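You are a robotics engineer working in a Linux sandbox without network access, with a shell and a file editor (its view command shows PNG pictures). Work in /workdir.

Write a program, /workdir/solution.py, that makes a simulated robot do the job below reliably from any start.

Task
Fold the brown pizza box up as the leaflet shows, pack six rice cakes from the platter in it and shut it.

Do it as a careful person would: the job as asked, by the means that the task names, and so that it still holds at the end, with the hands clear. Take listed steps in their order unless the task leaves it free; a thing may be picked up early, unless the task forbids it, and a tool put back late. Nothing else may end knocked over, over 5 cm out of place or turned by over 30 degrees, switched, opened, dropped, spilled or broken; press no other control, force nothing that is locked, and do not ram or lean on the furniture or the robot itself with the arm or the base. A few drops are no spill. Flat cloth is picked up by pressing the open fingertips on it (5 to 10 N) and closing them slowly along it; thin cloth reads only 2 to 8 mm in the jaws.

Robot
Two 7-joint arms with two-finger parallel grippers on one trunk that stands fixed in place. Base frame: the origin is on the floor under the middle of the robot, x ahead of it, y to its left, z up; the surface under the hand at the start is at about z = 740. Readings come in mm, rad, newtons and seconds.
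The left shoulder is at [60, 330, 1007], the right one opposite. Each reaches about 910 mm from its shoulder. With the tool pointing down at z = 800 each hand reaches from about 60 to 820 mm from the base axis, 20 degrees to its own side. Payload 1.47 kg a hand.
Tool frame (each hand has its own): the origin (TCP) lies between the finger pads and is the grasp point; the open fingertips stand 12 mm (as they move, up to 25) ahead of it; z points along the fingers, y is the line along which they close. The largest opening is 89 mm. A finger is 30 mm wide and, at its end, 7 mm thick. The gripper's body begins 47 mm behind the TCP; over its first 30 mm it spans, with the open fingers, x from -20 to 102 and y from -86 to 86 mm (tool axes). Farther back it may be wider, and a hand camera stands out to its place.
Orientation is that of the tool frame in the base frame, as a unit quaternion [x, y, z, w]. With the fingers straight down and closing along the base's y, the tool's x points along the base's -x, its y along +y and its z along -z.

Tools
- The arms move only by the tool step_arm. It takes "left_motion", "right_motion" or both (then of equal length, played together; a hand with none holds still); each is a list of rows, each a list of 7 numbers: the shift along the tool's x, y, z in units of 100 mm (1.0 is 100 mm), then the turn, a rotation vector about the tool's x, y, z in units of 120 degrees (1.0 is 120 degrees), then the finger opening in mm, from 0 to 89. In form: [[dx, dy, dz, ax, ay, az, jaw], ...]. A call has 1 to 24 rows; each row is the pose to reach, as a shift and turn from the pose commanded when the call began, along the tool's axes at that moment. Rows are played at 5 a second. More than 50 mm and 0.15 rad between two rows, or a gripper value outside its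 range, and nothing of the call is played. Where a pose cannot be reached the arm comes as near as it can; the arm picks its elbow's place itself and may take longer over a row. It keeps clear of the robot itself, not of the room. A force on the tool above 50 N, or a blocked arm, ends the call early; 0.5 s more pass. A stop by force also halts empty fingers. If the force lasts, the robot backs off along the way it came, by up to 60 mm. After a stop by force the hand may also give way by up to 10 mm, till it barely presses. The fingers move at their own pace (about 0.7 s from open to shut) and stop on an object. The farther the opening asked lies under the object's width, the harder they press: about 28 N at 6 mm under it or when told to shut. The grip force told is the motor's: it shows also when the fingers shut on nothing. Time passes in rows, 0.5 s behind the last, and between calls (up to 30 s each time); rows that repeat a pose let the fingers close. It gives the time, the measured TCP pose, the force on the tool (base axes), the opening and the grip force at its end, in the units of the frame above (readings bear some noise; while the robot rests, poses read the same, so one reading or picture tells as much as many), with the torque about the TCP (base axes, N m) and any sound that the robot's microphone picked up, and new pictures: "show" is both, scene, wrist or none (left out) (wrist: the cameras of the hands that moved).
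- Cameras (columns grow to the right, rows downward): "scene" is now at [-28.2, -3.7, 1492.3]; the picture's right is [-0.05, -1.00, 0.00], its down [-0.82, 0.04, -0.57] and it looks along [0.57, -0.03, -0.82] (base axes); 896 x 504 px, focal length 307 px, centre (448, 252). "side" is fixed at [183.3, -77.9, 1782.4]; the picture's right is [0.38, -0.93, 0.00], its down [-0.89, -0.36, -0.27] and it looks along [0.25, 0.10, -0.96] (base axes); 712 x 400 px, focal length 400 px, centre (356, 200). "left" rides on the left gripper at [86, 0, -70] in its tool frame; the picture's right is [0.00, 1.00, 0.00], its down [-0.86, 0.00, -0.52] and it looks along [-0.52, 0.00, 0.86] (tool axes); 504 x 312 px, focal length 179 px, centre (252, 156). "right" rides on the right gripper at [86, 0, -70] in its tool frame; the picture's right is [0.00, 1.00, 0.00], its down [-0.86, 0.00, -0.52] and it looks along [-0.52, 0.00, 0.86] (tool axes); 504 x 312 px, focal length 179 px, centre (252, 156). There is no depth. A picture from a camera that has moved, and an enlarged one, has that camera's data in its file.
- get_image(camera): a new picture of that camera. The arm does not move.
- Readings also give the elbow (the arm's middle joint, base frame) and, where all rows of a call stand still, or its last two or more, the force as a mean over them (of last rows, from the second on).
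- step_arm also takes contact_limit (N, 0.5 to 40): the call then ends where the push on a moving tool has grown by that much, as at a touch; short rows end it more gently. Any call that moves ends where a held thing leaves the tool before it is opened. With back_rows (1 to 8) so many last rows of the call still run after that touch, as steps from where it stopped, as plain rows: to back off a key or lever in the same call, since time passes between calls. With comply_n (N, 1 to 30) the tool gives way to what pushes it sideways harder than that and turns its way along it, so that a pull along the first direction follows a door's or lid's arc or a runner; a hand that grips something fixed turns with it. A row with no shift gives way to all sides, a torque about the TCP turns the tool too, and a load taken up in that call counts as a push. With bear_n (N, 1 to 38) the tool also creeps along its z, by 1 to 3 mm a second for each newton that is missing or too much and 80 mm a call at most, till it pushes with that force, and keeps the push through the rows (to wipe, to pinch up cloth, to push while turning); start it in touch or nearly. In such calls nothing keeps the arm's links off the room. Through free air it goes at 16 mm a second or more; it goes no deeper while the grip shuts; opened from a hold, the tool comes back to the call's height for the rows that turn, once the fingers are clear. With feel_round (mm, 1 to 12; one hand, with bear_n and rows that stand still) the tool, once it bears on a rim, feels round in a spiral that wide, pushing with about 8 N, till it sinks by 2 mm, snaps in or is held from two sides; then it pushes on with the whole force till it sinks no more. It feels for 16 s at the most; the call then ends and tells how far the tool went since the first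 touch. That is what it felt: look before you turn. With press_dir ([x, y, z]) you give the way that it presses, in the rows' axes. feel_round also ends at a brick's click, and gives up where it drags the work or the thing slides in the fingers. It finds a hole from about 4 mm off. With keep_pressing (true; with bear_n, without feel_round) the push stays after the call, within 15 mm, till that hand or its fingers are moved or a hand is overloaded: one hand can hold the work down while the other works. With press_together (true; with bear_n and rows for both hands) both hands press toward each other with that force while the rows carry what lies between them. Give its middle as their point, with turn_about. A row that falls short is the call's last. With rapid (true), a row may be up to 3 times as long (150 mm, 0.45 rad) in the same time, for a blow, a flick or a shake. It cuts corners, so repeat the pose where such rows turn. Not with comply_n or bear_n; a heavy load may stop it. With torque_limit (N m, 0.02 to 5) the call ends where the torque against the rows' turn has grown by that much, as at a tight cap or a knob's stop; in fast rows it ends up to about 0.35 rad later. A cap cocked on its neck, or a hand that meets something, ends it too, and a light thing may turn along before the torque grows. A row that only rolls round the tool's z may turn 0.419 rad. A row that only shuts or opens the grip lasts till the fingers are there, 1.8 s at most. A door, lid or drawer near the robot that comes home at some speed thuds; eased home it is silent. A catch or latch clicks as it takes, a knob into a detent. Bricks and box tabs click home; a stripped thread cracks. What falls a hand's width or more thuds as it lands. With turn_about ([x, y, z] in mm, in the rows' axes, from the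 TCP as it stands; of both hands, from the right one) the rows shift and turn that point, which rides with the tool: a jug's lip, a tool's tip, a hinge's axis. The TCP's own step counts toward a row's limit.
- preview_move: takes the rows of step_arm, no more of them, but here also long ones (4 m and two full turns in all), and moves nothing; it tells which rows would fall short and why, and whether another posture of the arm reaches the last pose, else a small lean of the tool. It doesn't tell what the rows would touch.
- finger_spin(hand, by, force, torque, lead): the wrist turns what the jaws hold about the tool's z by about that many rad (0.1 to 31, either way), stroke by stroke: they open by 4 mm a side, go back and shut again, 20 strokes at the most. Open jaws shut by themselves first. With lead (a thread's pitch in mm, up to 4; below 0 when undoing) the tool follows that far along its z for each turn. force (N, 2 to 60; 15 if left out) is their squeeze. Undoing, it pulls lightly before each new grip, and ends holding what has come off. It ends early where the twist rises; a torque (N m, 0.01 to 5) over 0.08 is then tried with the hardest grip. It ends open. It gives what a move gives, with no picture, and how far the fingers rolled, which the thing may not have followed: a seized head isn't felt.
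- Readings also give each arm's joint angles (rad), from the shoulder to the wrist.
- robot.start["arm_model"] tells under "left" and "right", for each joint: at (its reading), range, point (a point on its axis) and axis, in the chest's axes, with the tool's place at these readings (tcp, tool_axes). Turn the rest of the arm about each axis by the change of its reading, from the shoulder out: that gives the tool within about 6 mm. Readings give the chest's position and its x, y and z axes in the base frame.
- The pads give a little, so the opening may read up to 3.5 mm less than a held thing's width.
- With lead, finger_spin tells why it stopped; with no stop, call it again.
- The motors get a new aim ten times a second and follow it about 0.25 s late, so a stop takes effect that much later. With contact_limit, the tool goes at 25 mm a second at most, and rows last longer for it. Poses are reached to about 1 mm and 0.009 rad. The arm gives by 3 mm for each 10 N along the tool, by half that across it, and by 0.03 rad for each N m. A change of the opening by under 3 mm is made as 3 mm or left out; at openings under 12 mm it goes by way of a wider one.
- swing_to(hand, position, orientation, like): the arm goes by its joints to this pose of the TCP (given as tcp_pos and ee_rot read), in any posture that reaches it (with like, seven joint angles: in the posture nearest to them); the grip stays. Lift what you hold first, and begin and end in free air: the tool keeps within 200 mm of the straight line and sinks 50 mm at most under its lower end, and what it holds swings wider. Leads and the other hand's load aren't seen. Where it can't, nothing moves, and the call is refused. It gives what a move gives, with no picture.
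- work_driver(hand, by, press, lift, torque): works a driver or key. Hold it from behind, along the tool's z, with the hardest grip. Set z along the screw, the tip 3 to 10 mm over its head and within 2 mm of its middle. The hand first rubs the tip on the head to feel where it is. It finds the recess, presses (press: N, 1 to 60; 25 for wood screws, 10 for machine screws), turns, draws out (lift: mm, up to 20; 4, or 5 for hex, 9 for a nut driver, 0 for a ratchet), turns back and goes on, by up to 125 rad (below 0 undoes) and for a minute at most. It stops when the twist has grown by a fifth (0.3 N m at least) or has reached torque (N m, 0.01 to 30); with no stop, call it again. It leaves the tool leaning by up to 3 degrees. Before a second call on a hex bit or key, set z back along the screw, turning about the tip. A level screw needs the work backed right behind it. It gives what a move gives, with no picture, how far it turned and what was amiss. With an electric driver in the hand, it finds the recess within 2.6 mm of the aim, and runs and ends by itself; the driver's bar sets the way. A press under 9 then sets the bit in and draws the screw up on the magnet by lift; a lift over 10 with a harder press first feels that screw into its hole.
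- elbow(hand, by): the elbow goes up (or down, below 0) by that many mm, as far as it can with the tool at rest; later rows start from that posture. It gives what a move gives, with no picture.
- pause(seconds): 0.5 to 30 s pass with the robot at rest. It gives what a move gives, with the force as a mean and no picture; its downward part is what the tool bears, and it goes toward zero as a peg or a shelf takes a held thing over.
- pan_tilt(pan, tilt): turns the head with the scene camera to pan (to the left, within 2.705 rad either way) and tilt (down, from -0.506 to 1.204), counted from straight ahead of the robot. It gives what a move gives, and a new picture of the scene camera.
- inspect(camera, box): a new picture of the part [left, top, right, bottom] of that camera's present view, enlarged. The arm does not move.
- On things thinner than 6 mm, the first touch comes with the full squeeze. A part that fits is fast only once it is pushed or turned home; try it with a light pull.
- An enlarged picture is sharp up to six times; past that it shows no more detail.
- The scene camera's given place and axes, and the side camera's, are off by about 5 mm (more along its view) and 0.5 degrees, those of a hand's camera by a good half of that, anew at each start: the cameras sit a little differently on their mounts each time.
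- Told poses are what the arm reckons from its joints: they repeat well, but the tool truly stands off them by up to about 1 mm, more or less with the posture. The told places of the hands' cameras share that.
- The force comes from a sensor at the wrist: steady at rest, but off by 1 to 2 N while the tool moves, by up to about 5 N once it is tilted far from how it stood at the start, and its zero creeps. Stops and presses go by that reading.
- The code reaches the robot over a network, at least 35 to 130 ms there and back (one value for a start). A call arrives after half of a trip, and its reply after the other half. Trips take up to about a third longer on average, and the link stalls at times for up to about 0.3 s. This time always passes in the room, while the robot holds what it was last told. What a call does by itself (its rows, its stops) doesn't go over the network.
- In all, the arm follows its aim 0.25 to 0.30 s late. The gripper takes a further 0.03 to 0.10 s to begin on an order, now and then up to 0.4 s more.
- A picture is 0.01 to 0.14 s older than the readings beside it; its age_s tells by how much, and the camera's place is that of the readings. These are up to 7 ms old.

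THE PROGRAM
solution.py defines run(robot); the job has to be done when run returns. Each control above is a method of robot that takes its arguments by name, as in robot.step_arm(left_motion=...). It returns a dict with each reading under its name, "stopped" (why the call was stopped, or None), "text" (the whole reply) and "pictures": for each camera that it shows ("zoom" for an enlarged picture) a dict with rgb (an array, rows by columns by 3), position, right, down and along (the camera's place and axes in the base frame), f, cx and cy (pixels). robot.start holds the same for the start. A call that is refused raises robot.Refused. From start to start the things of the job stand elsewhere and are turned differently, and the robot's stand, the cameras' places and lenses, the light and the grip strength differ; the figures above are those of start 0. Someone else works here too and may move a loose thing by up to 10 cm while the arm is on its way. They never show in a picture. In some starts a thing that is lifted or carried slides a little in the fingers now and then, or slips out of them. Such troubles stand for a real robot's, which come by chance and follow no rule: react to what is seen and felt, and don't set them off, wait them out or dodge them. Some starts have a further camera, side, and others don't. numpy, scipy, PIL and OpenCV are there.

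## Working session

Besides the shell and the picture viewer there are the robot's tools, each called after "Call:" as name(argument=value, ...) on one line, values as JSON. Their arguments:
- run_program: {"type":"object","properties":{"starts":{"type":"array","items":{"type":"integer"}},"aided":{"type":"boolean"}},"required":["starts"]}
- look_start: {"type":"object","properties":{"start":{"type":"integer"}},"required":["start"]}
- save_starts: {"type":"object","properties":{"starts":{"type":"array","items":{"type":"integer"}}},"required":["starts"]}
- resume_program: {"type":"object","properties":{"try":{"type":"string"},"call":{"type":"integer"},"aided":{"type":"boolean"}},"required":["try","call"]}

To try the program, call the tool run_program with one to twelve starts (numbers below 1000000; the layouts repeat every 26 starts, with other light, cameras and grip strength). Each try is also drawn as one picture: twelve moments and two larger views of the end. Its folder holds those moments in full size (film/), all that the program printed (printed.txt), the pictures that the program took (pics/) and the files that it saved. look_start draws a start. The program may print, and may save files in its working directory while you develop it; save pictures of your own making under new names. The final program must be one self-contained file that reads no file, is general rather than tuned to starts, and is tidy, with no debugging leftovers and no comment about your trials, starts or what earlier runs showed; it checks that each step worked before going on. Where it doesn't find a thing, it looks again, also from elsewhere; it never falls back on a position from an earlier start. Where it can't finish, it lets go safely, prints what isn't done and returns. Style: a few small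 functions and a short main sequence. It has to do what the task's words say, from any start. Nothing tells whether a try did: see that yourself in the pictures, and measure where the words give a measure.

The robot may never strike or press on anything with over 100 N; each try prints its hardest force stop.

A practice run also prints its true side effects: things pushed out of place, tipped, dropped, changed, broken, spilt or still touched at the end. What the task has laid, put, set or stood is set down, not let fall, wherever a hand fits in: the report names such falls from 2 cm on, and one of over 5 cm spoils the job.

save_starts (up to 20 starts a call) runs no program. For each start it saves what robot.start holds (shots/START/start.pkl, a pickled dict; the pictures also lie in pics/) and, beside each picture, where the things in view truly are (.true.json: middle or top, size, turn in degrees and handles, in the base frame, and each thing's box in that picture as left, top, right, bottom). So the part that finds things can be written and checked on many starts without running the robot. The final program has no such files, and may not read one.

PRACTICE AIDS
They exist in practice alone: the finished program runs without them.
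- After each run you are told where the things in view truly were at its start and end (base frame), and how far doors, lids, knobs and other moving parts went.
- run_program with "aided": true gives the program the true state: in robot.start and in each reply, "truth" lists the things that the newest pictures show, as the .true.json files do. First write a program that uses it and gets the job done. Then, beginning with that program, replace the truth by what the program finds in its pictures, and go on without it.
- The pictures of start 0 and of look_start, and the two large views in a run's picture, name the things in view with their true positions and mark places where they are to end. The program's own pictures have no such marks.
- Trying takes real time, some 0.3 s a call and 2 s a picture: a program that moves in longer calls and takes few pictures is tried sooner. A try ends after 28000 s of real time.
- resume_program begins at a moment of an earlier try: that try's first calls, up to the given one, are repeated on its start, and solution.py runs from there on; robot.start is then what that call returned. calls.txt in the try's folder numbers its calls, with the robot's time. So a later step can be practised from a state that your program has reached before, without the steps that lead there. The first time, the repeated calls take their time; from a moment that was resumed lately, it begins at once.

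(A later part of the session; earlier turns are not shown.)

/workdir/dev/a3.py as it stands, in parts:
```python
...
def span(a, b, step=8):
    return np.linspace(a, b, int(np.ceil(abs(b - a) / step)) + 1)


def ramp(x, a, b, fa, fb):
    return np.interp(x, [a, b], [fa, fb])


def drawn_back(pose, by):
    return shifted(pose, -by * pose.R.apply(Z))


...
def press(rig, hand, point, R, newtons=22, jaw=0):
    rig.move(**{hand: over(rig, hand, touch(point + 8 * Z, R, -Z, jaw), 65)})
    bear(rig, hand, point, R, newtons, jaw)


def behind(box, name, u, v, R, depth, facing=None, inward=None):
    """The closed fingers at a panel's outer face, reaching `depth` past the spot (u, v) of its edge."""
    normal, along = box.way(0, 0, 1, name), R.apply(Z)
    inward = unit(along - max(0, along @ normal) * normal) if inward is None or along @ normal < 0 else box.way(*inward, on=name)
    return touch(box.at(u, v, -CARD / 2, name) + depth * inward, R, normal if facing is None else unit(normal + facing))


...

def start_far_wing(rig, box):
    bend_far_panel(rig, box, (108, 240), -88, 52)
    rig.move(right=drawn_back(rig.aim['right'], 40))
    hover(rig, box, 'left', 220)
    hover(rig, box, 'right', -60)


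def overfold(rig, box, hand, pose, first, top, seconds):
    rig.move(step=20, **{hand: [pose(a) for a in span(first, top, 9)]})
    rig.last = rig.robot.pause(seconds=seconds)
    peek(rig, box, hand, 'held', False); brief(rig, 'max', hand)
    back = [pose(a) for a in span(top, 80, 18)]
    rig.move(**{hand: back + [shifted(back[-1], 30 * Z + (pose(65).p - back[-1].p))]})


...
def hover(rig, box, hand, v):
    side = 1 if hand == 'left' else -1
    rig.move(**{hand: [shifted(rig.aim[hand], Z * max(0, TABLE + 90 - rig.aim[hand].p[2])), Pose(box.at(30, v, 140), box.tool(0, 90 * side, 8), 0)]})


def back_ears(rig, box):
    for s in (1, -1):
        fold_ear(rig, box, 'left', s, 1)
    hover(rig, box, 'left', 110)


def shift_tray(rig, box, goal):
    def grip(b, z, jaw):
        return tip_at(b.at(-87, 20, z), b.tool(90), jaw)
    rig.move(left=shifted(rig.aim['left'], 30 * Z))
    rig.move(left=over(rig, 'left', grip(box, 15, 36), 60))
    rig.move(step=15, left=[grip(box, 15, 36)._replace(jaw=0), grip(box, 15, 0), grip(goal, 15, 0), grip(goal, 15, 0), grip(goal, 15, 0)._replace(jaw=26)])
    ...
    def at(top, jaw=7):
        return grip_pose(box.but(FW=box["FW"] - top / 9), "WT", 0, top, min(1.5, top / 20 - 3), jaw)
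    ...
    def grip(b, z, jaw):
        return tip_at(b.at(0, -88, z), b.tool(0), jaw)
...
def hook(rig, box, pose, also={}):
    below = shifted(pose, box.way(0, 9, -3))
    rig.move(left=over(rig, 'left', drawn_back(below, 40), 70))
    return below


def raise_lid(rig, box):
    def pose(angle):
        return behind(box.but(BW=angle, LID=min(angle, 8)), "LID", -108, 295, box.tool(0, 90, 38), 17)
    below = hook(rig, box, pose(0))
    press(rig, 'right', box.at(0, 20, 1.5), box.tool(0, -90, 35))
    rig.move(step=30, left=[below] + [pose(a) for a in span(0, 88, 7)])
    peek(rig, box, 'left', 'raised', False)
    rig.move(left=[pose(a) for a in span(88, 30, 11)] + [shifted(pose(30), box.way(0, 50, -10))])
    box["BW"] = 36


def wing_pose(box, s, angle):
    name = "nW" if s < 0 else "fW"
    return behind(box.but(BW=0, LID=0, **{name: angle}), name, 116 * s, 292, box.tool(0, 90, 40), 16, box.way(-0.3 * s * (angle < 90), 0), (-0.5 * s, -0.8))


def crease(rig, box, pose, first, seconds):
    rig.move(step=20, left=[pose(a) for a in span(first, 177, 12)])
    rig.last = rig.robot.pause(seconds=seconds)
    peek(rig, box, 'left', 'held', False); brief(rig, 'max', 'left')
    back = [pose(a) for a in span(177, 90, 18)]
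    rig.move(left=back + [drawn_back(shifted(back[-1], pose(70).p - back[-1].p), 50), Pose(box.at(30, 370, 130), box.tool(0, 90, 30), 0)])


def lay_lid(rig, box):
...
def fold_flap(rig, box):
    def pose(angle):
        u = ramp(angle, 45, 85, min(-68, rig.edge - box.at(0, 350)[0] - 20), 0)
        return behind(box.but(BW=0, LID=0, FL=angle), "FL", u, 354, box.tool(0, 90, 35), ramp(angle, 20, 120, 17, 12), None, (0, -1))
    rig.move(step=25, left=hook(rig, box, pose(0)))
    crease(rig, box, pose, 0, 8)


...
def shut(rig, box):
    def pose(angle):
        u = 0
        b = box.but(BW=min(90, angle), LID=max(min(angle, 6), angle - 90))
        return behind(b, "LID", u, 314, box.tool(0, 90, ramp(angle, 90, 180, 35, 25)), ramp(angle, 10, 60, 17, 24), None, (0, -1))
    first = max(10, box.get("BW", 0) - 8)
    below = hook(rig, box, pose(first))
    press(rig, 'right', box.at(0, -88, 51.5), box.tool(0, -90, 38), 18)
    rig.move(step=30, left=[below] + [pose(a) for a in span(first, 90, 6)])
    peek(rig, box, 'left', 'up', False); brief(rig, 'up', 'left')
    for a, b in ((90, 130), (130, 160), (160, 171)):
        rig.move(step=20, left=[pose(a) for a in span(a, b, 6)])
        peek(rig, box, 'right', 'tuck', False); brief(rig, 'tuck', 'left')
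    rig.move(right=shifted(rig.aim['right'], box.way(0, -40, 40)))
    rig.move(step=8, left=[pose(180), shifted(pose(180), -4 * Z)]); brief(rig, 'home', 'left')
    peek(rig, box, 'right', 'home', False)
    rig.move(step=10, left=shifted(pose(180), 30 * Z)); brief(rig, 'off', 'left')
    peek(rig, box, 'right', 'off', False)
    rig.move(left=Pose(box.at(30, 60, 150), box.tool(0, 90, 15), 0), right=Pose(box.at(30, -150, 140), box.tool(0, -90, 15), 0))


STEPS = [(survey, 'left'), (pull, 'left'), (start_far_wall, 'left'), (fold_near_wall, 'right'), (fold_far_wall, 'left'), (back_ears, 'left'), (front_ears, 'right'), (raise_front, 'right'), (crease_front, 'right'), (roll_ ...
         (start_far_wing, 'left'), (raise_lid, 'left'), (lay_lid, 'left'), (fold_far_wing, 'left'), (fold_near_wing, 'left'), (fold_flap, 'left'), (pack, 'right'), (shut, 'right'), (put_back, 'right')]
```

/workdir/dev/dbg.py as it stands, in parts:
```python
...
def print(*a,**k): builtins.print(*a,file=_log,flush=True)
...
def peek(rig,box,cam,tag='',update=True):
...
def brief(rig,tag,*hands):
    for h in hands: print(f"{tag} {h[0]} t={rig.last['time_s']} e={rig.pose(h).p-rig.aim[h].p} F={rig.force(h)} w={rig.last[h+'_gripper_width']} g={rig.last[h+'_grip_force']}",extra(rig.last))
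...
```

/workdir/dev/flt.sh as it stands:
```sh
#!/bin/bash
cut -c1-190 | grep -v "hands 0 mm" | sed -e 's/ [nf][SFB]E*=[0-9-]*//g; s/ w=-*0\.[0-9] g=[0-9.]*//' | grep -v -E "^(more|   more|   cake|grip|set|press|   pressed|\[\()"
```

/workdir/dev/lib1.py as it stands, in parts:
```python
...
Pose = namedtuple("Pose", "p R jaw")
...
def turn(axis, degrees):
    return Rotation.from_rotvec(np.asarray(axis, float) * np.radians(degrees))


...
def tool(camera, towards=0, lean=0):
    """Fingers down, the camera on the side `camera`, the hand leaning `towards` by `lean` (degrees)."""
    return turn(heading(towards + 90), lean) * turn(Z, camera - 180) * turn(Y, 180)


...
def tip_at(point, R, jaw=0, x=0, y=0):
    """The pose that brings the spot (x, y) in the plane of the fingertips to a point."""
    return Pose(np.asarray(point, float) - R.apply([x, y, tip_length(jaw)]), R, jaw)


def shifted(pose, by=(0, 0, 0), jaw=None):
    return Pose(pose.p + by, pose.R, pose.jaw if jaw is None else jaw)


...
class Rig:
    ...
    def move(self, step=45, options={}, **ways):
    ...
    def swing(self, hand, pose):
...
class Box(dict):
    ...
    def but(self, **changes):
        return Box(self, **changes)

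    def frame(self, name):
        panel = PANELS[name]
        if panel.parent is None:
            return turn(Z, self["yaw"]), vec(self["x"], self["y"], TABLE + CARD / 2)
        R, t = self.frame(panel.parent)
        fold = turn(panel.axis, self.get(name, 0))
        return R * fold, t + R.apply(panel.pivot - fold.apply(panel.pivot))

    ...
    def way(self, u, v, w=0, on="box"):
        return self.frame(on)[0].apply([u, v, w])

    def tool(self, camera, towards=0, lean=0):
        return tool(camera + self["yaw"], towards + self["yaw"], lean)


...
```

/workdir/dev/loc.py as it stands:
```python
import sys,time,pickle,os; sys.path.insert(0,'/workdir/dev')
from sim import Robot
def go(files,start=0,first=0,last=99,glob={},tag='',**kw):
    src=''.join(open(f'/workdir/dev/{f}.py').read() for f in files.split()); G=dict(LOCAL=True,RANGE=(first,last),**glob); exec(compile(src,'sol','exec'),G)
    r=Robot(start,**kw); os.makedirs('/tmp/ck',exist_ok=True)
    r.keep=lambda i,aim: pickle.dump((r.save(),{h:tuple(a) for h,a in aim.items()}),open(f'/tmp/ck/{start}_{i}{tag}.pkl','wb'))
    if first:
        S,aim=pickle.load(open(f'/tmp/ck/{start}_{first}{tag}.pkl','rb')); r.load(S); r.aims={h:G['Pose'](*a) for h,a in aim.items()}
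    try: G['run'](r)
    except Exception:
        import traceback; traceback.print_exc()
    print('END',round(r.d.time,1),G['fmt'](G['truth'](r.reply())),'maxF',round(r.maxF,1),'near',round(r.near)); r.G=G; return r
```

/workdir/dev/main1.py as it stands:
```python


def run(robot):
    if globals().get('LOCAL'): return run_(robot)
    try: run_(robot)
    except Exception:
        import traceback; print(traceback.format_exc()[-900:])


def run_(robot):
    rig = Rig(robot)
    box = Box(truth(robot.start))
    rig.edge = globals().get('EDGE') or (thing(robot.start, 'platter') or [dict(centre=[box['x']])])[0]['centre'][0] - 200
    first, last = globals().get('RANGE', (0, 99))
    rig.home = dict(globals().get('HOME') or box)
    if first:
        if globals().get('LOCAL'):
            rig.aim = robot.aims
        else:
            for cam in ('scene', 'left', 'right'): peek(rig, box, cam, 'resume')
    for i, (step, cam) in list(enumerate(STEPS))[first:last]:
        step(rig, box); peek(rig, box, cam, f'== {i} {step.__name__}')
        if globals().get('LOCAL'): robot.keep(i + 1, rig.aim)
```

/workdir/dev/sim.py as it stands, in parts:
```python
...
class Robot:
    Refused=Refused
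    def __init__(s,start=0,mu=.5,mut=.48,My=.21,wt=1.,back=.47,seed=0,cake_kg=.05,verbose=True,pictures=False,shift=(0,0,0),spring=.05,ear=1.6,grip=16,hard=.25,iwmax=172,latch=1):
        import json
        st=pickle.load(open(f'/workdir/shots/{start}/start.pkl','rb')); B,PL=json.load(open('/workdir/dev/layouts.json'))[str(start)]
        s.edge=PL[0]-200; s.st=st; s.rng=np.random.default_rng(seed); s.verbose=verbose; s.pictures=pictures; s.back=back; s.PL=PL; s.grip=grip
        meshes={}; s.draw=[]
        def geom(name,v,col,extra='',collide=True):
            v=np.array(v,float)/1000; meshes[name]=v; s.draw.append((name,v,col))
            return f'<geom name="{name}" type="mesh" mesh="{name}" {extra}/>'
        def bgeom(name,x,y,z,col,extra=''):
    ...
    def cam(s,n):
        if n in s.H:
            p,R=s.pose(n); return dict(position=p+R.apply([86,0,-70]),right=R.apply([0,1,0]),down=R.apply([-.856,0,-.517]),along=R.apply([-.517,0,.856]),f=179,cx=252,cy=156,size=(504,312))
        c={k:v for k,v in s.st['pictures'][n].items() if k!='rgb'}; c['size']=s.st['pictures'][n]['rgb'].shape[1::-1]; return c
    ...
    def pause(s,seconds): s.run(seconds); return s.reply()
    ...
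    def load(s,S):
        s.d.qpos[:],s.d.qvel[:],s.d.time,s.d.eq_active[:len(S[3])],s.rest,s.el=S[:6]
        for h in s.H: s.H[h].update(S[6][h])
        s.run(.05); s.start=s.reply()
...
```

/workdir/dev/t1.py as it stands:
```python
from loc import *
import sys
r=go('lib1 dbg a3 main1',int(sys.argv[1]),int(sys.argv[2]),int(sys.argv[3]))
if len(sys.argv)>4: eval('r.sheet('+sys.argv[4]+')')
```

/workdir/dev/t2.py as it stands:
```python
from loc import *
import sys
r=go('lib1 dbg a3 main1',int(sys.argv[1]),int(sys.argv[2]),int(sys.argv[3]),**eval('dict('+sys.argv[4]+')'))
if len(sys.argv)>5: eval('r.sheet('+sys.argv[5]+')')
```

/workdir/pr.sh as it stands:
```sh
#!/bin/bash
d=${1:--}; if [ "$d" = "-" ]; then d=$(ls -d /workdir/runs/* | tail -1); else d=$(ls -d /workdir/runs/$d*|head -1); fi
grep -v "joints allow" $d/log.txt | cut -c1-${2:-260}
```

```bash
cd /workdir; diff <(sed -n '/^def place_tray/,/^def pack/p' solution.py) <(sed -n '/^def place_tray/,/^def pack/p' dev/a3.py); for s in 0 1 2 17; do echo "#### $s"; ./pr.sh 023_start$s 200 | sed -n '/== 10/,/== 14/p' | sed -e 's/ [nf][SFB]E*=[0-9-]*//g'; done
```

```text
2,3c2,3
<     if box['IW'] < 60 and not rig.clicks: return print('NOT LOCKED')
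<     goal = box.but(x=rig.edge + OVERHANG, y=max(20, box['y'] - 100), yaw=0)
---
>     if box['IW'] < 60 and not rig.clicks: raise RuntimeError('NOT LOCKED')
>     goal = box.but(x=rig.edge + 42, y=max(-30, rig.home['y'] - 122), yaw=2)
8c8
<     rig.move(right=[grip(box, 15, 0)] * 2); brief(rig, 'pinch', 'right')
---
>     rig.move(right=[grip(box, 15, 36)._replace(jaw=0), grip(box, 15, 0)]); brief(rig, 'pinch', 'right'); peek(rig, box, 'right', 'pinch', False)
10c10
<     rig.move(right=[grip(goal, 15, 26)] * 2 + [grip(goal, 75, 26), Pose(goal.at(30, -80, 140), goal.tool(0, -90, 8), 0)]); brief(rig, 'open', 'right')
---
>     rig.move(right=[grip(goal, 15, 0)._replace(jaw=26), grip(goal, 75, 26), Pose(goal.at(30, -80, 140), goal.tool(0, -90, 8), 0)]); brief(rig, 'open', 'right')
36c36
<     rig.move(step=20, left=[pose(a) for a in span(first, 183, 12)])
---
>     rig.move(step=20, left=[pose(a) for a in span(first, 177, 12)])
39c39
<     back = [pose(a) for a in span(183, 90, 18)]
---
>     back = [pose(a) for a in span(177, 90, 18)]
42a43,52
> def lay_lid(rig, box):
>     R, rest = box.tool(0, -90, 33), box.get("BW", 28)
> 
>     def down(angle):
>         return touch(box.but(BW=angle, LID=0).at(0, 228, 1.5, "LID"), R, -Z)
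>     rig.move(left=Pose(box.at(30, 400, 150), box.tool(0, 90, 30), 0), right=[shifted(rig.aim['right'], 110 * Z), shifted(down(rest), box.way(0, -25, 30))])
>     rig.move(step=20, right=[down(a) for a in span(rest + 5, 3, 6)])
>     bear(rig, 'right', box.at(0, 228, 1.5), R, 24)
> 
> 
44,53c54,59
<     def down(angle, above=0):
<         return touch(box.but(BW=angle, LID=0).at(0, 247, 1.5, "LID") + above * Z, box.tool(0, -90, 35), -Z)
<     rest, wait = box.get("BW", 36), wing_pose(box, 1, 40)
<     rig.move(left=[shifted(wait, box.way(-220, 120, 30)), shifted(wait, box.way(0, 120, 30)), shifted(wait, box.way(0, 35))],
<              right=[shifted(rig.aim['right'], 110 * Z), shifted(down(rest), box.way(0, -25, 25))])
<     rig.move(step=20, right=[down(a) for a in span(rest, 12, 6)])
<     rig.move(left=wait)
<     rig.move(step=9, right=down(0, -10)); brief(rig, 'down', 'right')
<     peek(rig, box, 'left', 'down')
<     crease(rig, box, lambda a: wing_pose(box, 1, a), 40, 1)
---
>     def pose(angle):
>         return off_table(wing_pose(box, 1, angle))
>     start = shifted(pose(20), box.way(18, 5))
>     rig.move(step=30, left=[shifted(start, Z * z) for z in (70, 14, 6, 2, 0)])
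>     peek(rig, box, 'left', 'ready', False)
>     crease(rig, box, pose, 20, 1)
#### 0
   == 10 place_tray t=185.6: x=352 y=101 yaw=10.0 IW=35 WT=57 FW=50
press right [-1.8 -4.2 25.8]
   raised t=197.7: x=356 y=97 yaw=10.0 nW=2 BW=82
   == 11 raise_lid t=200.3: x=356 y=97 yaw=10.0 BW=26
SHORT/STOP ['left', 'right'] None [array([-57.6,  76.8,  30. ]), array([  6.1, -41. ,   0.7])] ['right hand out of reach, approached as far as the arm can: row 7 (row 7: joint 1 at its end (1 is at th
SHORT/STOP ['right'] None [array([ 13.6, -78.4,  61.9])] ['right hand out of reach, approached as far as the arm can: row 1 (row 1: joint 1 at its end (1 is at the shoulder); short by 18.0 mm and 0.0 
SHORT/STOP ['right'] None [array([ 14.3, -82.3, 103.1])] ['right hand out of reach, approached as far as the arm can: row 1 (row 1: joint 1 at its end (1 is at the shoulder); short by 8.0 mm and 0.0 r
down r t=207.2 e=[0. 0. 0.] F=[ 0.   0.1 -0.2] w=0.0 g=22.5 ['right hand out of reach, approached as far as the arm can: row 1 (row 1: joint 1 at its end (1 is at the shoulder); short by 8.0 mm and 0.
   down t=207.2: x=355 y=97 yaw=10.0 LID=2 BW=26
   held t=212.2: x=363 y=74 yaw=19.0 BW=21
max l t=212.2 e=[-0.2 -0.4  0.3] F=[ 0.4  0.1 -0.1] w=0.0 g=23.0 
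   == 12 fold_far_wing t=215.3: x=363 y=74 yaw=19.0 BW=22
SHORT/STOP ['left'] None [array([11.4,  7.2, 67.3])] ["left hand out of reach, approached as far as the arm can: row 6 (row 6: the arm would meet the robot's body; short by 14.0 mm and 0.035 rad)"]
SHORT/STOP ['left'] None [array([ 2.9, 31. , 96.4])] ["left hand out of reach, approached as far as the arm can: row 1 (row 1: the arm would meet the robot's body; short by 18.0 mm and 0.0 rad)"]
SHORT/STOP ['left'] None [array([-81.8,  27.8,  68. ])] ["left hand out of reach, approached as far as the arm can: row 1 (row 1: the arm would meet the robot's body; short by 17.0 mm and 0.017 rad)"]
   held t=220.6: x=363 y=74 yaw=19.0 BW=22
max l t=220.6 e=[0. 0. 0.] F=[0.4 0.  0. ] w=0.0 g=22.8 
SHORT/STOP ['left'] None [array([ -93.1, -107.8,  -92.5])] ["left hand out of reach, approached as far as the arm can: row 9 (row 9: the arm would meet the robot's body; short by 4.0 mm and 0.0 rad)"]
   == 13 fold_near_wing t=223.1: x=385 y=36 yaw=16.0 BW=22
   held t=239.6: x=392 y=17 yaw=16.0 LID=2 BW=27
max l t=239.6 e=[-0.1  0.1  0.6] F=[0.2 0.  0. ] w=0.0 g=23.1 
   == 14 fold_flap t=242.5: x=392 y=17 yaw=16.0 LID=2 BW=27
#### 1
   == 10 place_tray t=200.8: x=431 y=115 yaw=10.0 IW=35 WT=57 FW=51
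press right [-6.  -5.6 21.3]
   raised t=212.8: x=432 y=115 yaw=11.0 BW=85
   == 11 raise_lid t=216.2: x=432 y=115 yaw=11.0 BW=28
down r t=223.6 e=[1.1 0.7 6.6] F=[-2.4 -3.4  8.5] w=0.0 g=19.0 
   down t=223.6: x=414 y=108 yaw=9.0 tilt=31 BW=22
   held t=228.8: x=356 y=42 yaw=22.0 tilt=70 fW=12 LID=3 BW=30
max l t=228.8 e=[3.7 3.7 1.6] F=[ 8.8  6.2 -0.8] w=0.0 g=18.8 
   == 12 fold_far_wing t=232.1: x=355 y=53 yaw=14.0 tilt=63 fW=2 BW=30
SHORT/STOP ['left'] None [array([-0.2,  0.8, 58.8])] ["left hand out of reach, approached as far as the arm can: row 9 (row 9: the arm would meet the robot's body; short by 26.0 mm and 0.0 rad)"]
SHORT/STOP ['left'] None [array([-6.9, 25.1, 88.6])] ["left hand out of reach, approached as far as the arm can: row 1 (row 1: the arm would meet the robot's body; short by 22.0 mm and 0.0 rad)"]
SHORT/STOP ['left'] None [array([-90.8,  29.4,  60.1])] ["left hand out of reach, approached as far as the arm can: row 1 (row 1: the arm would meet the robot's body; short by 19.0 mm and 0.017 rad)"]
   held t=239.1: x=355 y=53 yaw=14.0 tilt=63 fW=2 BW=30
max l t=239.1 e=[0. 0. 0.] F=[0.3 0.8 0.9] w=0.0 g=18.7 
   == 13 fold_near_wing t=242.9: x=355 y=53 yaw=14.0 tilt=63 fW=2 BW=30
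   held t=259.1: x=355 y=53 yaw=14.0 tilt=63 fW=2 BW=30
max l t=259.1 e=[ 0.7 -0.4  0.6] F=[0.1 0.4 0.3] w=0.0 g=18.4 
   == 14 fold_flap t=262.1: x=355 y=53 yaw=14.0 tilt=63 fW=2 BW=30
#### 2
   == 10 place_tray t=194.2: x=497 y=119 yaw=7.0 IW=35 WT=57 FW=51
press right [-5.4 -4.9 21. ]
   raised t=207.1: x=498 y=119 yaw=7.0 BW=85
   == 11 raise_lid t=209.7: x=498 y=119 yaw=7.0 BW=27
down r t=217.5 e=[ 1.4  1.3 12.5] F=[-2.7 -5.9 13.9] w=0.0 g=22.6 
   down t=217.5: x=487 y=115 yaw=6.0 tilt=25 fW=8 BW=22
   held t=222.5: x=473 y=102 yaw=12.0 tilt=20 fW=84 BW=19
max l t=222.5 e=[3.4 2.9 1.1] F=[ 7.3  3.  -0.6] w=0.0 g=22.6 
   == 12 fold_far_wing t=226.5: x=474 y=103 yaw=12.0 tilt=19 fW=44 BW=19
   held t=235.6: x=575 y=108 yaw=23.0 tilt=20 fW=44 BW=20
max l t=235.6 e=[-4.  -2.8 -2. ] F=[-8.5 -0.5  0.5] w=0.0 g=22.2 
SHORT/STOP ['left'] stopped in row 4 (right hand): the force on the tool passed its limit at 50 N (the readings are from after the stop); the commanded pose is now the measured one [array([ -77.9, -10
on.py", line 485, in fold_near_wing
    crease(rig, box, lambda a: wing_pose(box, -1, a), 0, 1)
    ~~~~~~^^^^^^^^^^^^^^^^^^^^^^^^^^^^^^^^^^^^^^^^^^^^^^^^^
  File "solution.py", line 467, in crease
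    rig.move(left=back + [drawn_back(shifted(back[-1], pose(70).p - back[-1].p), 50), Pose(box.at(30, 370, 130), box.tool(0, 90, 30), 0)])
    ~~~~~~~~^^^^^^^^^^^^^^^^^^^^^^^^^^^^^^^^^^^^^^^^^^^^^^^^^^^^^^^^^^^^^^^^^^^^^^^^^^^^^^^^^^^^^^^^^^^^^^^^^^^^^^^^^^^^^^^^^^^^^^^^^^^^^^
  File "solution.py", line 93, in move
    if stopped and ("passed its limit" in stopped or "force on" in stopped): raise RuntimeError(stopped)
                                                                             ^^^^^^^^^^^^^^^^^^^^^^^^^^^
RuntimeError: stopped in row 4 (right hand): the force on the tool passed its limit at 50 N (the readings are from after the stop); the commanded pose is now the measured one

#### 17
```

```bash
cd /workdir/dev; time python3 t2.py 1 0 14 "" 2>&1 | ./flt.sh | tail -50
```

```text
  [sim 43.0] hands 20 mm apart: leftk1 rightcam
   == 3 fold_near_wall t=46.6: x=458 y=116 yaw=0.4 BW=2
   held t=65.0: x=456 y=116 yaw=1.2
max l t=65.0 e=[ 8.1  0.3 10.4] F=[20.1  0.8 26. ] 
   == 4 fold_far_wall t=68.8: x=456 y=116 yaw=1.2
pinched l t=76.5 e=[-0.7  0.9  0. ] F=[-1.8  2.   0.1] w=10.4 g=2.6 
   ear t=78.2: x=455 y=115 yaw=1.4
pinched l t=84.7 e=[0.6 0.9 0. ] F=[1.6 2.1 0. ] w=10.4 g=2.7 
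   ear t=86.5: x=456 y=115 yaw=1.2
   == 5 back_ears t=89.5: x=456 y=115 yaw=1.2
   shifted t=98.2: x=449 y=115 yaw=0.3
   held t=103.2: x=449 y=115 yaw=0.3 BW=2
pinched r t=110.9 e=[-0.7 -0.8  0. ] F=[-1.8 -1.9  0.1] w=10.4 g=2.6 
   ear t=112.6: x=448 y=116 yaw=0.0 BW=2
pinched r t=119.1 e=[ 0.7 -0.8  0. ] F=[ 1.7 -2.   0.1] w=10.4 g=2.6 
   ear t=120.9: x=449 y=116 yaw=0.3 BW=2
   == 6 front_ears t=123.9: x=449 y=116 yaw=0.3 BW=2
   raised t=129.7: x=455 y=116 yaw=3.5 FW=91 WT=3 IW=2 BW=2
   == 7 raise_front t=133.3: x=454 y=116 yaw=3.7 FW=44
  [sim 138.5] right fingers curl [0, 12]
   max t=140.8: x=454 y=116 yaw=3.8 FW=33 WT=80 IW=14 BW=2
max r t=140.8 e=[-0.   0.2  3.4] F=[ 0.  -0.5  9.2] w=7.8 g=4.5 
  [sim 141.5] right fingers curl [0, 11]
   == 8 crease_front t=143.7: x=454 y=116 yaw=3.8 FW=40 WT=41 IW=3 BW=2
over r t=149.3 e=[ 0.2 -2.6  7.9] F=[ 0.4 -6.2 19.3] 
   over t=149.3: x=454 y=117 yaw=3.8 FW=92 WT=72 IW=11
   let go t=151.8: x=454 y=117 yaw=3.8 FW=91 WT=79 IW=11
  [sim 152.1] hands 11 mm apart: leftt1 rightp0
taken l t=153.2 e=[ 0.  -0.2  3.6] F=[ 0.  -0.6  8.7] 
taken r t=153.2 e=[-0.  -0.1  2.7] F=[ 0.  -0.2  6.6] 
  [sim 153.5] hands 6 mm apart: leftp1 rightp0
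backed l t=155.6 e=[0.  0.3 3.2] F=[-0.1  0.8  8. ] 
backed r t=155.6 e=[ 0.1 -0.3  0.1] F=[ 0.  -0.6  0. ] 
   backed t=155.6: x=454 y=117 yaw=3.8 FW=90 WT=90 IW=16
tucked l t=158.0 e=[-0.2  2.9  2.6] F=[-0.5  7.3  6.2] 
tucked r t=158.0 e=[ 0.1 -1.5  0.1] F=[ 0.3 -3.8  0.1] 
   tucked t=158.0: x=454 y=118 yaw=3.8 FW=89 WT=98 IW=63 BW=2
  [sim 159.6] hands 19 mm apart: leftc1 rightt0
SOUND 161.7 ['sound: click']
   == 9 roll_front t=167.8: x=454 y=119 yaw=4.0 FW=89 WT=90 IW=89
pinch r t=170.5 e=[-0.  -0.   0.3] F=[-0.  -0.1  0.7] w=9.6 g=16 
   pinch t=170.5: x=454 y=119 yaw=4.0 FW=89 WT=90 IW=90
open r t=174.2 e=[-0.2 -0.1 -0.2] F=[0. 0. 0.] 
   == 10 place_tray t=174.2: x=442 y=-5 yaw=2.0 FW=89 WT=90 IW=89
   tilted t=182.8: x=492 y=-18 yaw=4.8 tilt=38 FW=89 WT=90 IW=89 BW=12 LID=10 fW=32
   == 11 start_far_wing t=191.0: x=462 y=-12 yaw=6.1 FW=89 WT=90 IW=89 fW=14
   raised t=200.6: x=462 y=-12 yaw=6.1 FW=89 WT=90 IW=89 BW=86 LID=10 fW=14
   == 12 raise_lid t=203.0: x=462 y=-12 yaw=6.2 FW=89 WT=90 IW=89 BW=37 fW=14
   == 13 lay_lid t=208.8: x=461 y=-12 yaw=6.2 tilt=22 FW=89 WT=90 IW=89 BW=22 fW=14
END 208.8 x=461 y=-12 yaw=6.2 tilt=22 FW=89 WT=90 IW=89 BW=22 fW=14 maxF 34.9 near 0
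real	0m58.606s
user	0m58.527s
sys	0m0.111s
```

```bash
cd /workdir/dev; cp a3.py a4.py; python3 - <<'E'
s=open('a4.py').read()
a=s.index('def start_far_wing'); b=s.index('def overfold')
s=s[:a]+s[b:]
s=s.replace('''Pose(box.at(30, v, 140), box.tool(0, 90 * side, 8), 0)]})
''','''Pose(box.at(30, v, 140), box.tool(0, 90 * side, 8), 0)]})
    relax(rig, hand)


def relax(rig, hand):
    q = rig.last[hand + '_joint angles']
    if abs(q[0]) > (2.5 if hand == 'left' else 1.6) or abs(q[1]) > 1.15:
        t = rig.last['time_s']
        try:
            rig.swing(hand, rig.aim[hand])
        except rig.robot.Refused as e:
            print('swing refused', e)
        print('relax', hand, np.array(q), np.array(rig.last[hand + '_joint angles']), round(rig.last['time_s'] - t, 1))
''')
s=s.replace('''    rig.move(right=[grip(goal, 15, 0)._replace(jaw=26), grip(goal, 75, 26), Pose(goal.at(30, -80, 140), goal.tool(0, -90, 8), 0)]); brief(rig, 'open', 'right')
''','''    rig.move(right=[grip(goal, 15, 0)._replace(jaw=26), grip(goal, 75, 26)]); brief(rig, 'open', 'right')
    hover(rig, goal, 'right', -80)
''')
a=s.index('def raise_lid'); b=s.index('def wing_pose')
s=s[:a]+'''def raise_lid(rig, box):
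    def pose(angle):
        return behind(box.but(BW=angle, LID=min(angle, 8)), "LID", -108, 295, box.tool(ramp(angle, 10, 40, 0, -20), 90, 38), ramp(angle, 10, 40, 17, 13))
    below = hook(rig, box, pose(0))
    press(rig, 'right', box.at(0, 20, 1.5), box.tool(0, -90, 35))
    rig.move(step=30, left=[below] + [pose(a) for a in span(0, 88, 7)])
    peek(rig, box, 'left', 'raised', False)
    rig.move(left=[pose(a) for a in span(88, 22, 11)] + [shifted(pose(22), box.way(0, 50, -10)), Pose(box.at(30, 400, 190), box.tool(0, 90, 35), 0)])
    box["BW"] = 28


def start_far_wing(rig, box):
    def fork(angle, jaw=7):
        R, _ = box.but(fW=angle).frame("fW")
        return tip_at(box.but(fW=angle).at(103, 272, on="fW"), R * turn(X, 90), jaw)
    rig.move(left=[drawn_back(shifted(fork(0, 34), 30 * Z), 100), drawn_back(fork(0, 34), 50)])
    rig.move(step=25, left=fork(0, 34))
    rig.move(left=[fork(0, 34)._replace(jaw=7)] + [fork(a) for a in span(0, 88)])
    peek(rig, box, 'left', 'forked', False); brief(rig, 'forked', 'left')
    end = fork(44)._replace(jaw=26)
    rig.move(left=[fork(44), end, drawn_back(end, 60), Pose(box.at(30, 400, 190), box.tool(0, 90, 35), 0)])


'''+s[b:]
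s=s.replace('''    start = shifted(pose(20), box.way(18, 5))
    rig.move(step=30, left=[shifted(start, Z * z) for z in (70, 14, 6, 2, 0)])
    peek(rig, box, 'left', 'ready', False)
    crease(rig, box, pose, 20, 1)''','''    start = shifted(pose(35), box.way(22, 5))
    rig.move(step=30, left=[shifted(start, Z * z) for z in (70, 14, 6, 0)])
    peek(rig, box, 'left', 'ready', False)
    crease(rig, box, pose, 35, 1)''')
s=s.replace("(start_far_wing, 'left'), (raise_lid, 'left'),","(raise_lid, 'left'), (start_far_wing, 'left'),")
open('a4.py','w').write(s)
E
sed -i 's/a3/a4/' t1.py t2.py; time python3 t2.py 1 11 20 "" "180,260,20,5,az=160,el=25,dist=1000" 2>&1 | ./flt.sh | tail -70
```

```text
   raised t=183.6: x=442 y=-5 yaw=2.0 FW=89 WT=90 IW=89 BW=86 LID=10
   == 11 raise_lid t=187.1: x=442 y=-5 yaw=2.0 FW=89 WT=90 IW=89 BW=37
  [sim 192.7] leftpalm touches FL 1.4 N
   forked t=193.2: x=442 y=-5 yaw=2.3 FW=89 WT=90 IW=89 BW=38 fW=78 FL=-4
forked l t=193.2 e=[1.5 0.5 0.1] F=[3.6 1.3 0.1] w=7.9 g=5.2 
   == 12 start_far_wing t=196.9: x=442 y=-5 yaw=2.4 FW=89 WT=90 IW=89 BW=37 fW=39
   == 13 lay_lid t=202.7: x=441 y=-5 yaw=2.4 tilt=22 FW=89 WT=90 IW=89 BW=22 fW=39
   ready t=205.3: x=441 y=-5 yaw=2.4 tilt=22 FW=89 WT=90 IW=89 BW=22 fW=39
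   held t=209.7: x=442 y=-5 yaw=2.7 tilt=22 FW=89 WT=90 IW=89 BW=22 fW=172
max l t=209.7 e=[1.3 0.1 3.5] F=[3.2 0.3 9. ] 
   == 14 fold_far_wing t=212.6: x=442 y=-5 yaw=2.7 tilt=22 FW=89 WT=90 IW=89 BW=22 fW=95
   held t=220.3: x=442 y=-6 yaw=2.6 tilt=22 FW=89 WT=90 IW=89 BW=22 nW=172 fW=95
max l t=220.3 e=[-1.4  0.   3.4] F=[-3.2  0.1  8.5] 
   == 15 fold_near_wing t=223.4: x=442 y=-6 yaw=2.6 tilt=22 FW=89 WT=90 IW=89 BW=22 nW=95 fW=95
   held t=238.5: x=443 y=-7 yaw=2.7 tilt=22 FW=89 WT=90 IW=89 BW=22 nW=95 fW=95 FL=170
max l t=238.5 e=[-0.1  0.6  3.4] F=[-0.1  1.4  8.6] 
   == 16 fold_flap t=241.2: x=443 y=-7 yaw=2.7 tilt=22 FW=89 WT=90 IW=89 BW=22 nW=95 fW=95 FL=101
   before t=246.0: x=443 y=-8 yaw=2.7 FW=89 WT=90 IW=89 BW=23 nW=95 fW=95 FL=101
   == 17 pack t=291.9: x=443 y=-8 yaw=2.7 FW=89 WT=90 IW=89 BW=23 nW=95 fW=95 FL=101
   up t=300.6: x=443 y=-8 yaw=2.7 FW=89 WT=96 IW=84 BW=84 LID=13 nW=95 fW=95 FL=101
up l t=300.6 e=[-0.   0.8 -0.2] F=[-0.1  1.4 -0.5] 
   tuck t=302.8: x=443 y=-8 yaw=2.7 FW=89 WT=96 IW=83 BW=91 LID=39 nW=95 fW=95 FL=101
tuck l t=302.8 e=[-0.1  0.4  0.6] F=[-0.1  0.9  1.1] 
   tuck t=304.6: x=443 y=-8 yaw=2.7 FW=89 WT=96 IW=83 BW=91 LID=69 nW=95 fW=95 FL=105
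tuck l t=304.6 e=[-0.   1.   0.9] F=[-0.1  2.2  2. ] 
  [sim 305.4] hands 15 mm apart: lefto1 rightk0
   tuck t=305.9: x=443 y=-8 yaw=2.8 FW=89 WT=97 IW=83 BW=90 LID=80 nW=95 fW=95 FL=122
tuck l t=305.9 e=[-0.1  1.8  3.2] F=[-0.2  4.5  7.7] 
SOUND 308.3 ['sound: click']
home l t=308.3 e=[-0.   0.2  4.2] F=[-0.   0.7 10.4] ['sound: click']
   home t=308.3: x=443 y=-8 yaw=2.8 FW=89 WT=91 IW=88 BW=90 LID=90 nW=95 fW=95 FL=101
off l t=309.7 e=[-0.   0.  -0.1] F=[0. 0. 0.] 
   off t=309.7: x=443 y=-8 yaw=2.8 FW=89 WT=91 IW=88 BW=90 LID=90 nW=95 fW=95 FL=101
   == 18 shut t=311.0: x=443 y=-8 yaw=2.8 FW=89 WT=91 IW=88 BW=90 LID=90 nW=95 fW=95 FL=101
   == 19 put_back t=316.1: x=442 y=-4 yaw=1.9 FW=89 WT=91 IW=88 BW=90 LID=90 nW=95 fW=95 FL=101
END 316.2 x=442 y=-4 yaw=1.9 FW=89 WT=91 IW=88 BW=90 LID=90 nW=95 fW=95 FL=101 maxF 28.4 near 0
real	0m29.726s
user	0m29.648s
sys	0m0.122s
```

```bash
cd /workdir/dev; python3 - <<'E'
s=open('a4.py').read()
s=s.replace('at(103, 272, on="fW")','at(105, 274, on="fW")')
s=s.replace('''def crease(rig, box, pose, first, seconds):
    rig.move(step=20, left=[pose(a) for a in span(first, 177, 12)])''','''def crease(rig, box, pose, first, seconds):
    top = 177 if seconds > 1 else [177, 177, 163, 155][rig.variant]
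    rig.move(step=20, left=[pose(a) for a in span(first, top, 12)])''').replace("span(177, 90, 18)","span(top, 90, 18)")
s=s.replace("    crease(rig, box, pose, 0, 8)","    crease(rig, box, pose, 0, [8, 1.5, 8, 1.5][rig.variant])")
s=s.replace("""    rig.move(left=Pose(box.at(30, 60, 150), box.tool(0, 90, 15), 0), right=Pose(box.at(30, -150, 140), box.tool(0, -90, 15), 0))
""","""    rig.move(left=Pose(box.at(30, 100, 190), box.tool(0, 90, 15), 0), right=Pose(box.at(30, -150, 140), box.tool(0, -90, 15), 0))
    rig.last = rig.robot.pause(seconds=3)
    peek(rig, box, 'right', 'later')
    if box.get('LID', 90) < 80: raise RuntimeError('lid open')
""")
open('a4.py','w').write(s)
s=open('main1.py').read()
s=s.replace("    rig.home = dict","    rig.variant = globals().get('VARIANT', int(abs(robot.start['pictures']['scene']['position'][2]) * 10) % 4 if robot.start.get('pictures') else 0); print('variant', rig.variant)\n    rig.home = dict")
open('main1.py','w').write(s)
import pickle
for st in list(range(27)):
    p=pickle.load(open(f'/workdir/shots/{st}/start.pkl','rb'))['pictures']['scene']; print(st,int(abs(p['position'][2])*10)%4,end='; ')
E
time python3 t2.py 0 0 20 "" 2>&1 | ./flt.sh | tail -42
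```

```text
0 3; 1 2; 2 1; 3 3; 4 1; 5 3; 6 2; 7 0; 8 1; 9 3; 10 2; 11 3; 12 2; 13 0; 14 0; 15 0; 16 0; 17 0; 18 1; 19 1; 20 2; 21 3; 22 0; 23 2; 24 1; 25 0; 26 0;    == 9 roll_front t=167.8: x=354 y=119 yaw=3.9 FW=89 WT=90 IW=89
pinch r t=170.5 e=[ 0.  -0.1  0.3] F=[-0.  -0.1  0.7] w=9.6 g=16 
   pinch t=170.5: x=354 y=120 yaw=3.9 FW=89 WT=90 IW=90
open r t=173.8 e=[ 0.   0.  -0.3] F=[0. 0. 0.] w=26.0 g=0.2 
   == 10 place_tray t=175.0: x=342 y=-4 yaw=2.0 FW=89 WT=90 IW=89
  [sim 181.8] leftcam touches FL 4.2 N
  [sim 183.0] leftcam touches FL 2.1 N
   raised t=184.5: x=342 y=-5 yaw=2.8 FW=89 WT=90 IW=89 BW=71 LID=30
  [sim 186.1] leftcam touches FL 9.8 N
   == 11 raise_lid t=188.0: x=342 y=-5 yaw=2.7 FW=89 WT=90 IW=89 BW=23 LID=11
   forked t=194.1: x=342 y=-5 yaw=3.1 FW=89 WT=90 IW=89 BW=23 LID=11 fW=78 FL=-2
forked l t=194.1 e=[1.5 0.4 0. ] F=[3.6 1.  0.2] w=7.9 g=5.4 
  [sim 194.4] leftpalm touches FL 0.4 N
   == 12 start_far_wing t=197.8: x=342 y=-5 yaw=3.1 FW=89 WT=90 IW=89 BW=23 LID=11 fW=39
   == 13 lay_lid t=203.2: x=341 y=-4 yaw=3.1 tilt=28 FW=89 WT=90 IW=89 BW=21 LID=7 fW=39
   ready t=205.8: x=341 y=-4 yaw=3.1 tilt=28 FW=89 WT=90 IW=89 BW=21 LID=7 fW=39
   held t=209.8: x=341 y=-5 yaw=3.5 tilt=28 FW=89 WT=90 IW=89 BW=21 LID=6 fW=144
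max l t=209.8 e=[2.9 0.7 3.3] F=[6.8 1.8 8.7] 
   == 14 fold_far_wing t=212.5: x=341 y=-5 yaw=3.6 tilt=28 FW=89 WT=90 IW=89 BW=21 LID=7 fW=79
   held t=219.8: x=342 y=-5 yaw=3.4 tilt=28 FW=89 WT=90 IW=89 BW=21 LID=7 nW=144 fW=79
max l t=219.8 e=[-3.3  0.4  3.7] F=[-8.2  1.   9.3] 
   == 15 fold_near_wing t=222.7: x=342 y=-5 yaw=3.3 tilt=28 FW=89 WT=90 IW=89 BW=21 LID=7 nW=78 fW=79
   held t=231.3: x=342 y=-7 yaw=3.4 tilt=28 FW=89 WT=90 IW=89 BW=21 LID=6 nW=78 fW=79 FL=169
max l t=231.3 e=[-0.2  1.7  3.9] F=[-0.4  4.2  9.7] 
   == 16 fold_flap t=234.0: x=342 y=-7 yaw=3.4 tilt=28 FW=89 WT=90 IW=89 BW=21 LID=7 nW=78 fW=79 FL=94
   before t=238.8: x=343 y=-7 yaw=3.4 FW=89 WT=90 IW=89 BW=20 LID=11 nW=78 fW=79 FL=94
   == 17 pack t=284.7: x=343 y=-7 yaw=3.4 FW=89 WT=90 IW=89 BW=20 LID=11 nW=78 fW=79 FL=94
   up t=293.4: x=343 y=-8 yaw=3.4 FW=89 WT=96 IW=84 BW=71 LID=31 nW=78 fW=79 FL=94
up l t=293.4 e=[-0.   0.8 -0.2] F=[-0.1  1.3 -0.3] 
   tuck t=295.6: x=343 y=-8 yaw=3.4 FW=89 WT=95 IW=85 BW=83 LID=48 nW=77 fW=77 FL=94
tuck l t=295.6 e=[-0.1  1.9  2.1] F=[-0.3  4.2  4.8] 
SHORT/STOP ['left'] force on left [array([-3.1, 50.8, 57.8])] 
Traceback (most recent call last):
  File "/workdir/dev/loc.py", line 9, in go
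    try: G['run'](r)
         ~~~~~~~~^^^
  File "sol", line 606, in run
  File "sol", line 625, in run_
  File "sol", line 588, in shut
  File "sol", line 93, in move
RuntimeError: force on left
END 296.9 x=343 y=-8 yaw=3.5 FW=89 WT=92 IW=88 BW=85 LID=46 nW=74 fW=74 FL=94 maxF 50.5 near 0
real	1m16.037s
user	1m16.095s
sys	0m0.093s
```

```bash
cd /workdir/dev; python3 t2.py 0 11 12 "" "180,185,12,4,az=175,el=15,dist=900,at=(300,200,860)" 2>&1 | ./flt.sh | tail
```

```text
variant 0
  [sim 181.9] leftcam touches FL 2.5 N
  [sim 183.1] leftcam touches FL 1.8 N
   raised t=184.6: x=342 y=-5 yaw=2.8 FW=89 WT=90 IW=89 BW=71 LID=30
  [sim 186.1] leftcam touches FL 9.9 N
   == 11 raise_lid t=188.0: x=342 y=-5 yaw=2.7 FW=89 WT=90 IW=89 BW=23 LID=11
END 188.1 x=342 y=-5 yaw=2.7 FW=89 WT=90 IW=89 BW=23 LID=11 maxF 26.0 near 30
```

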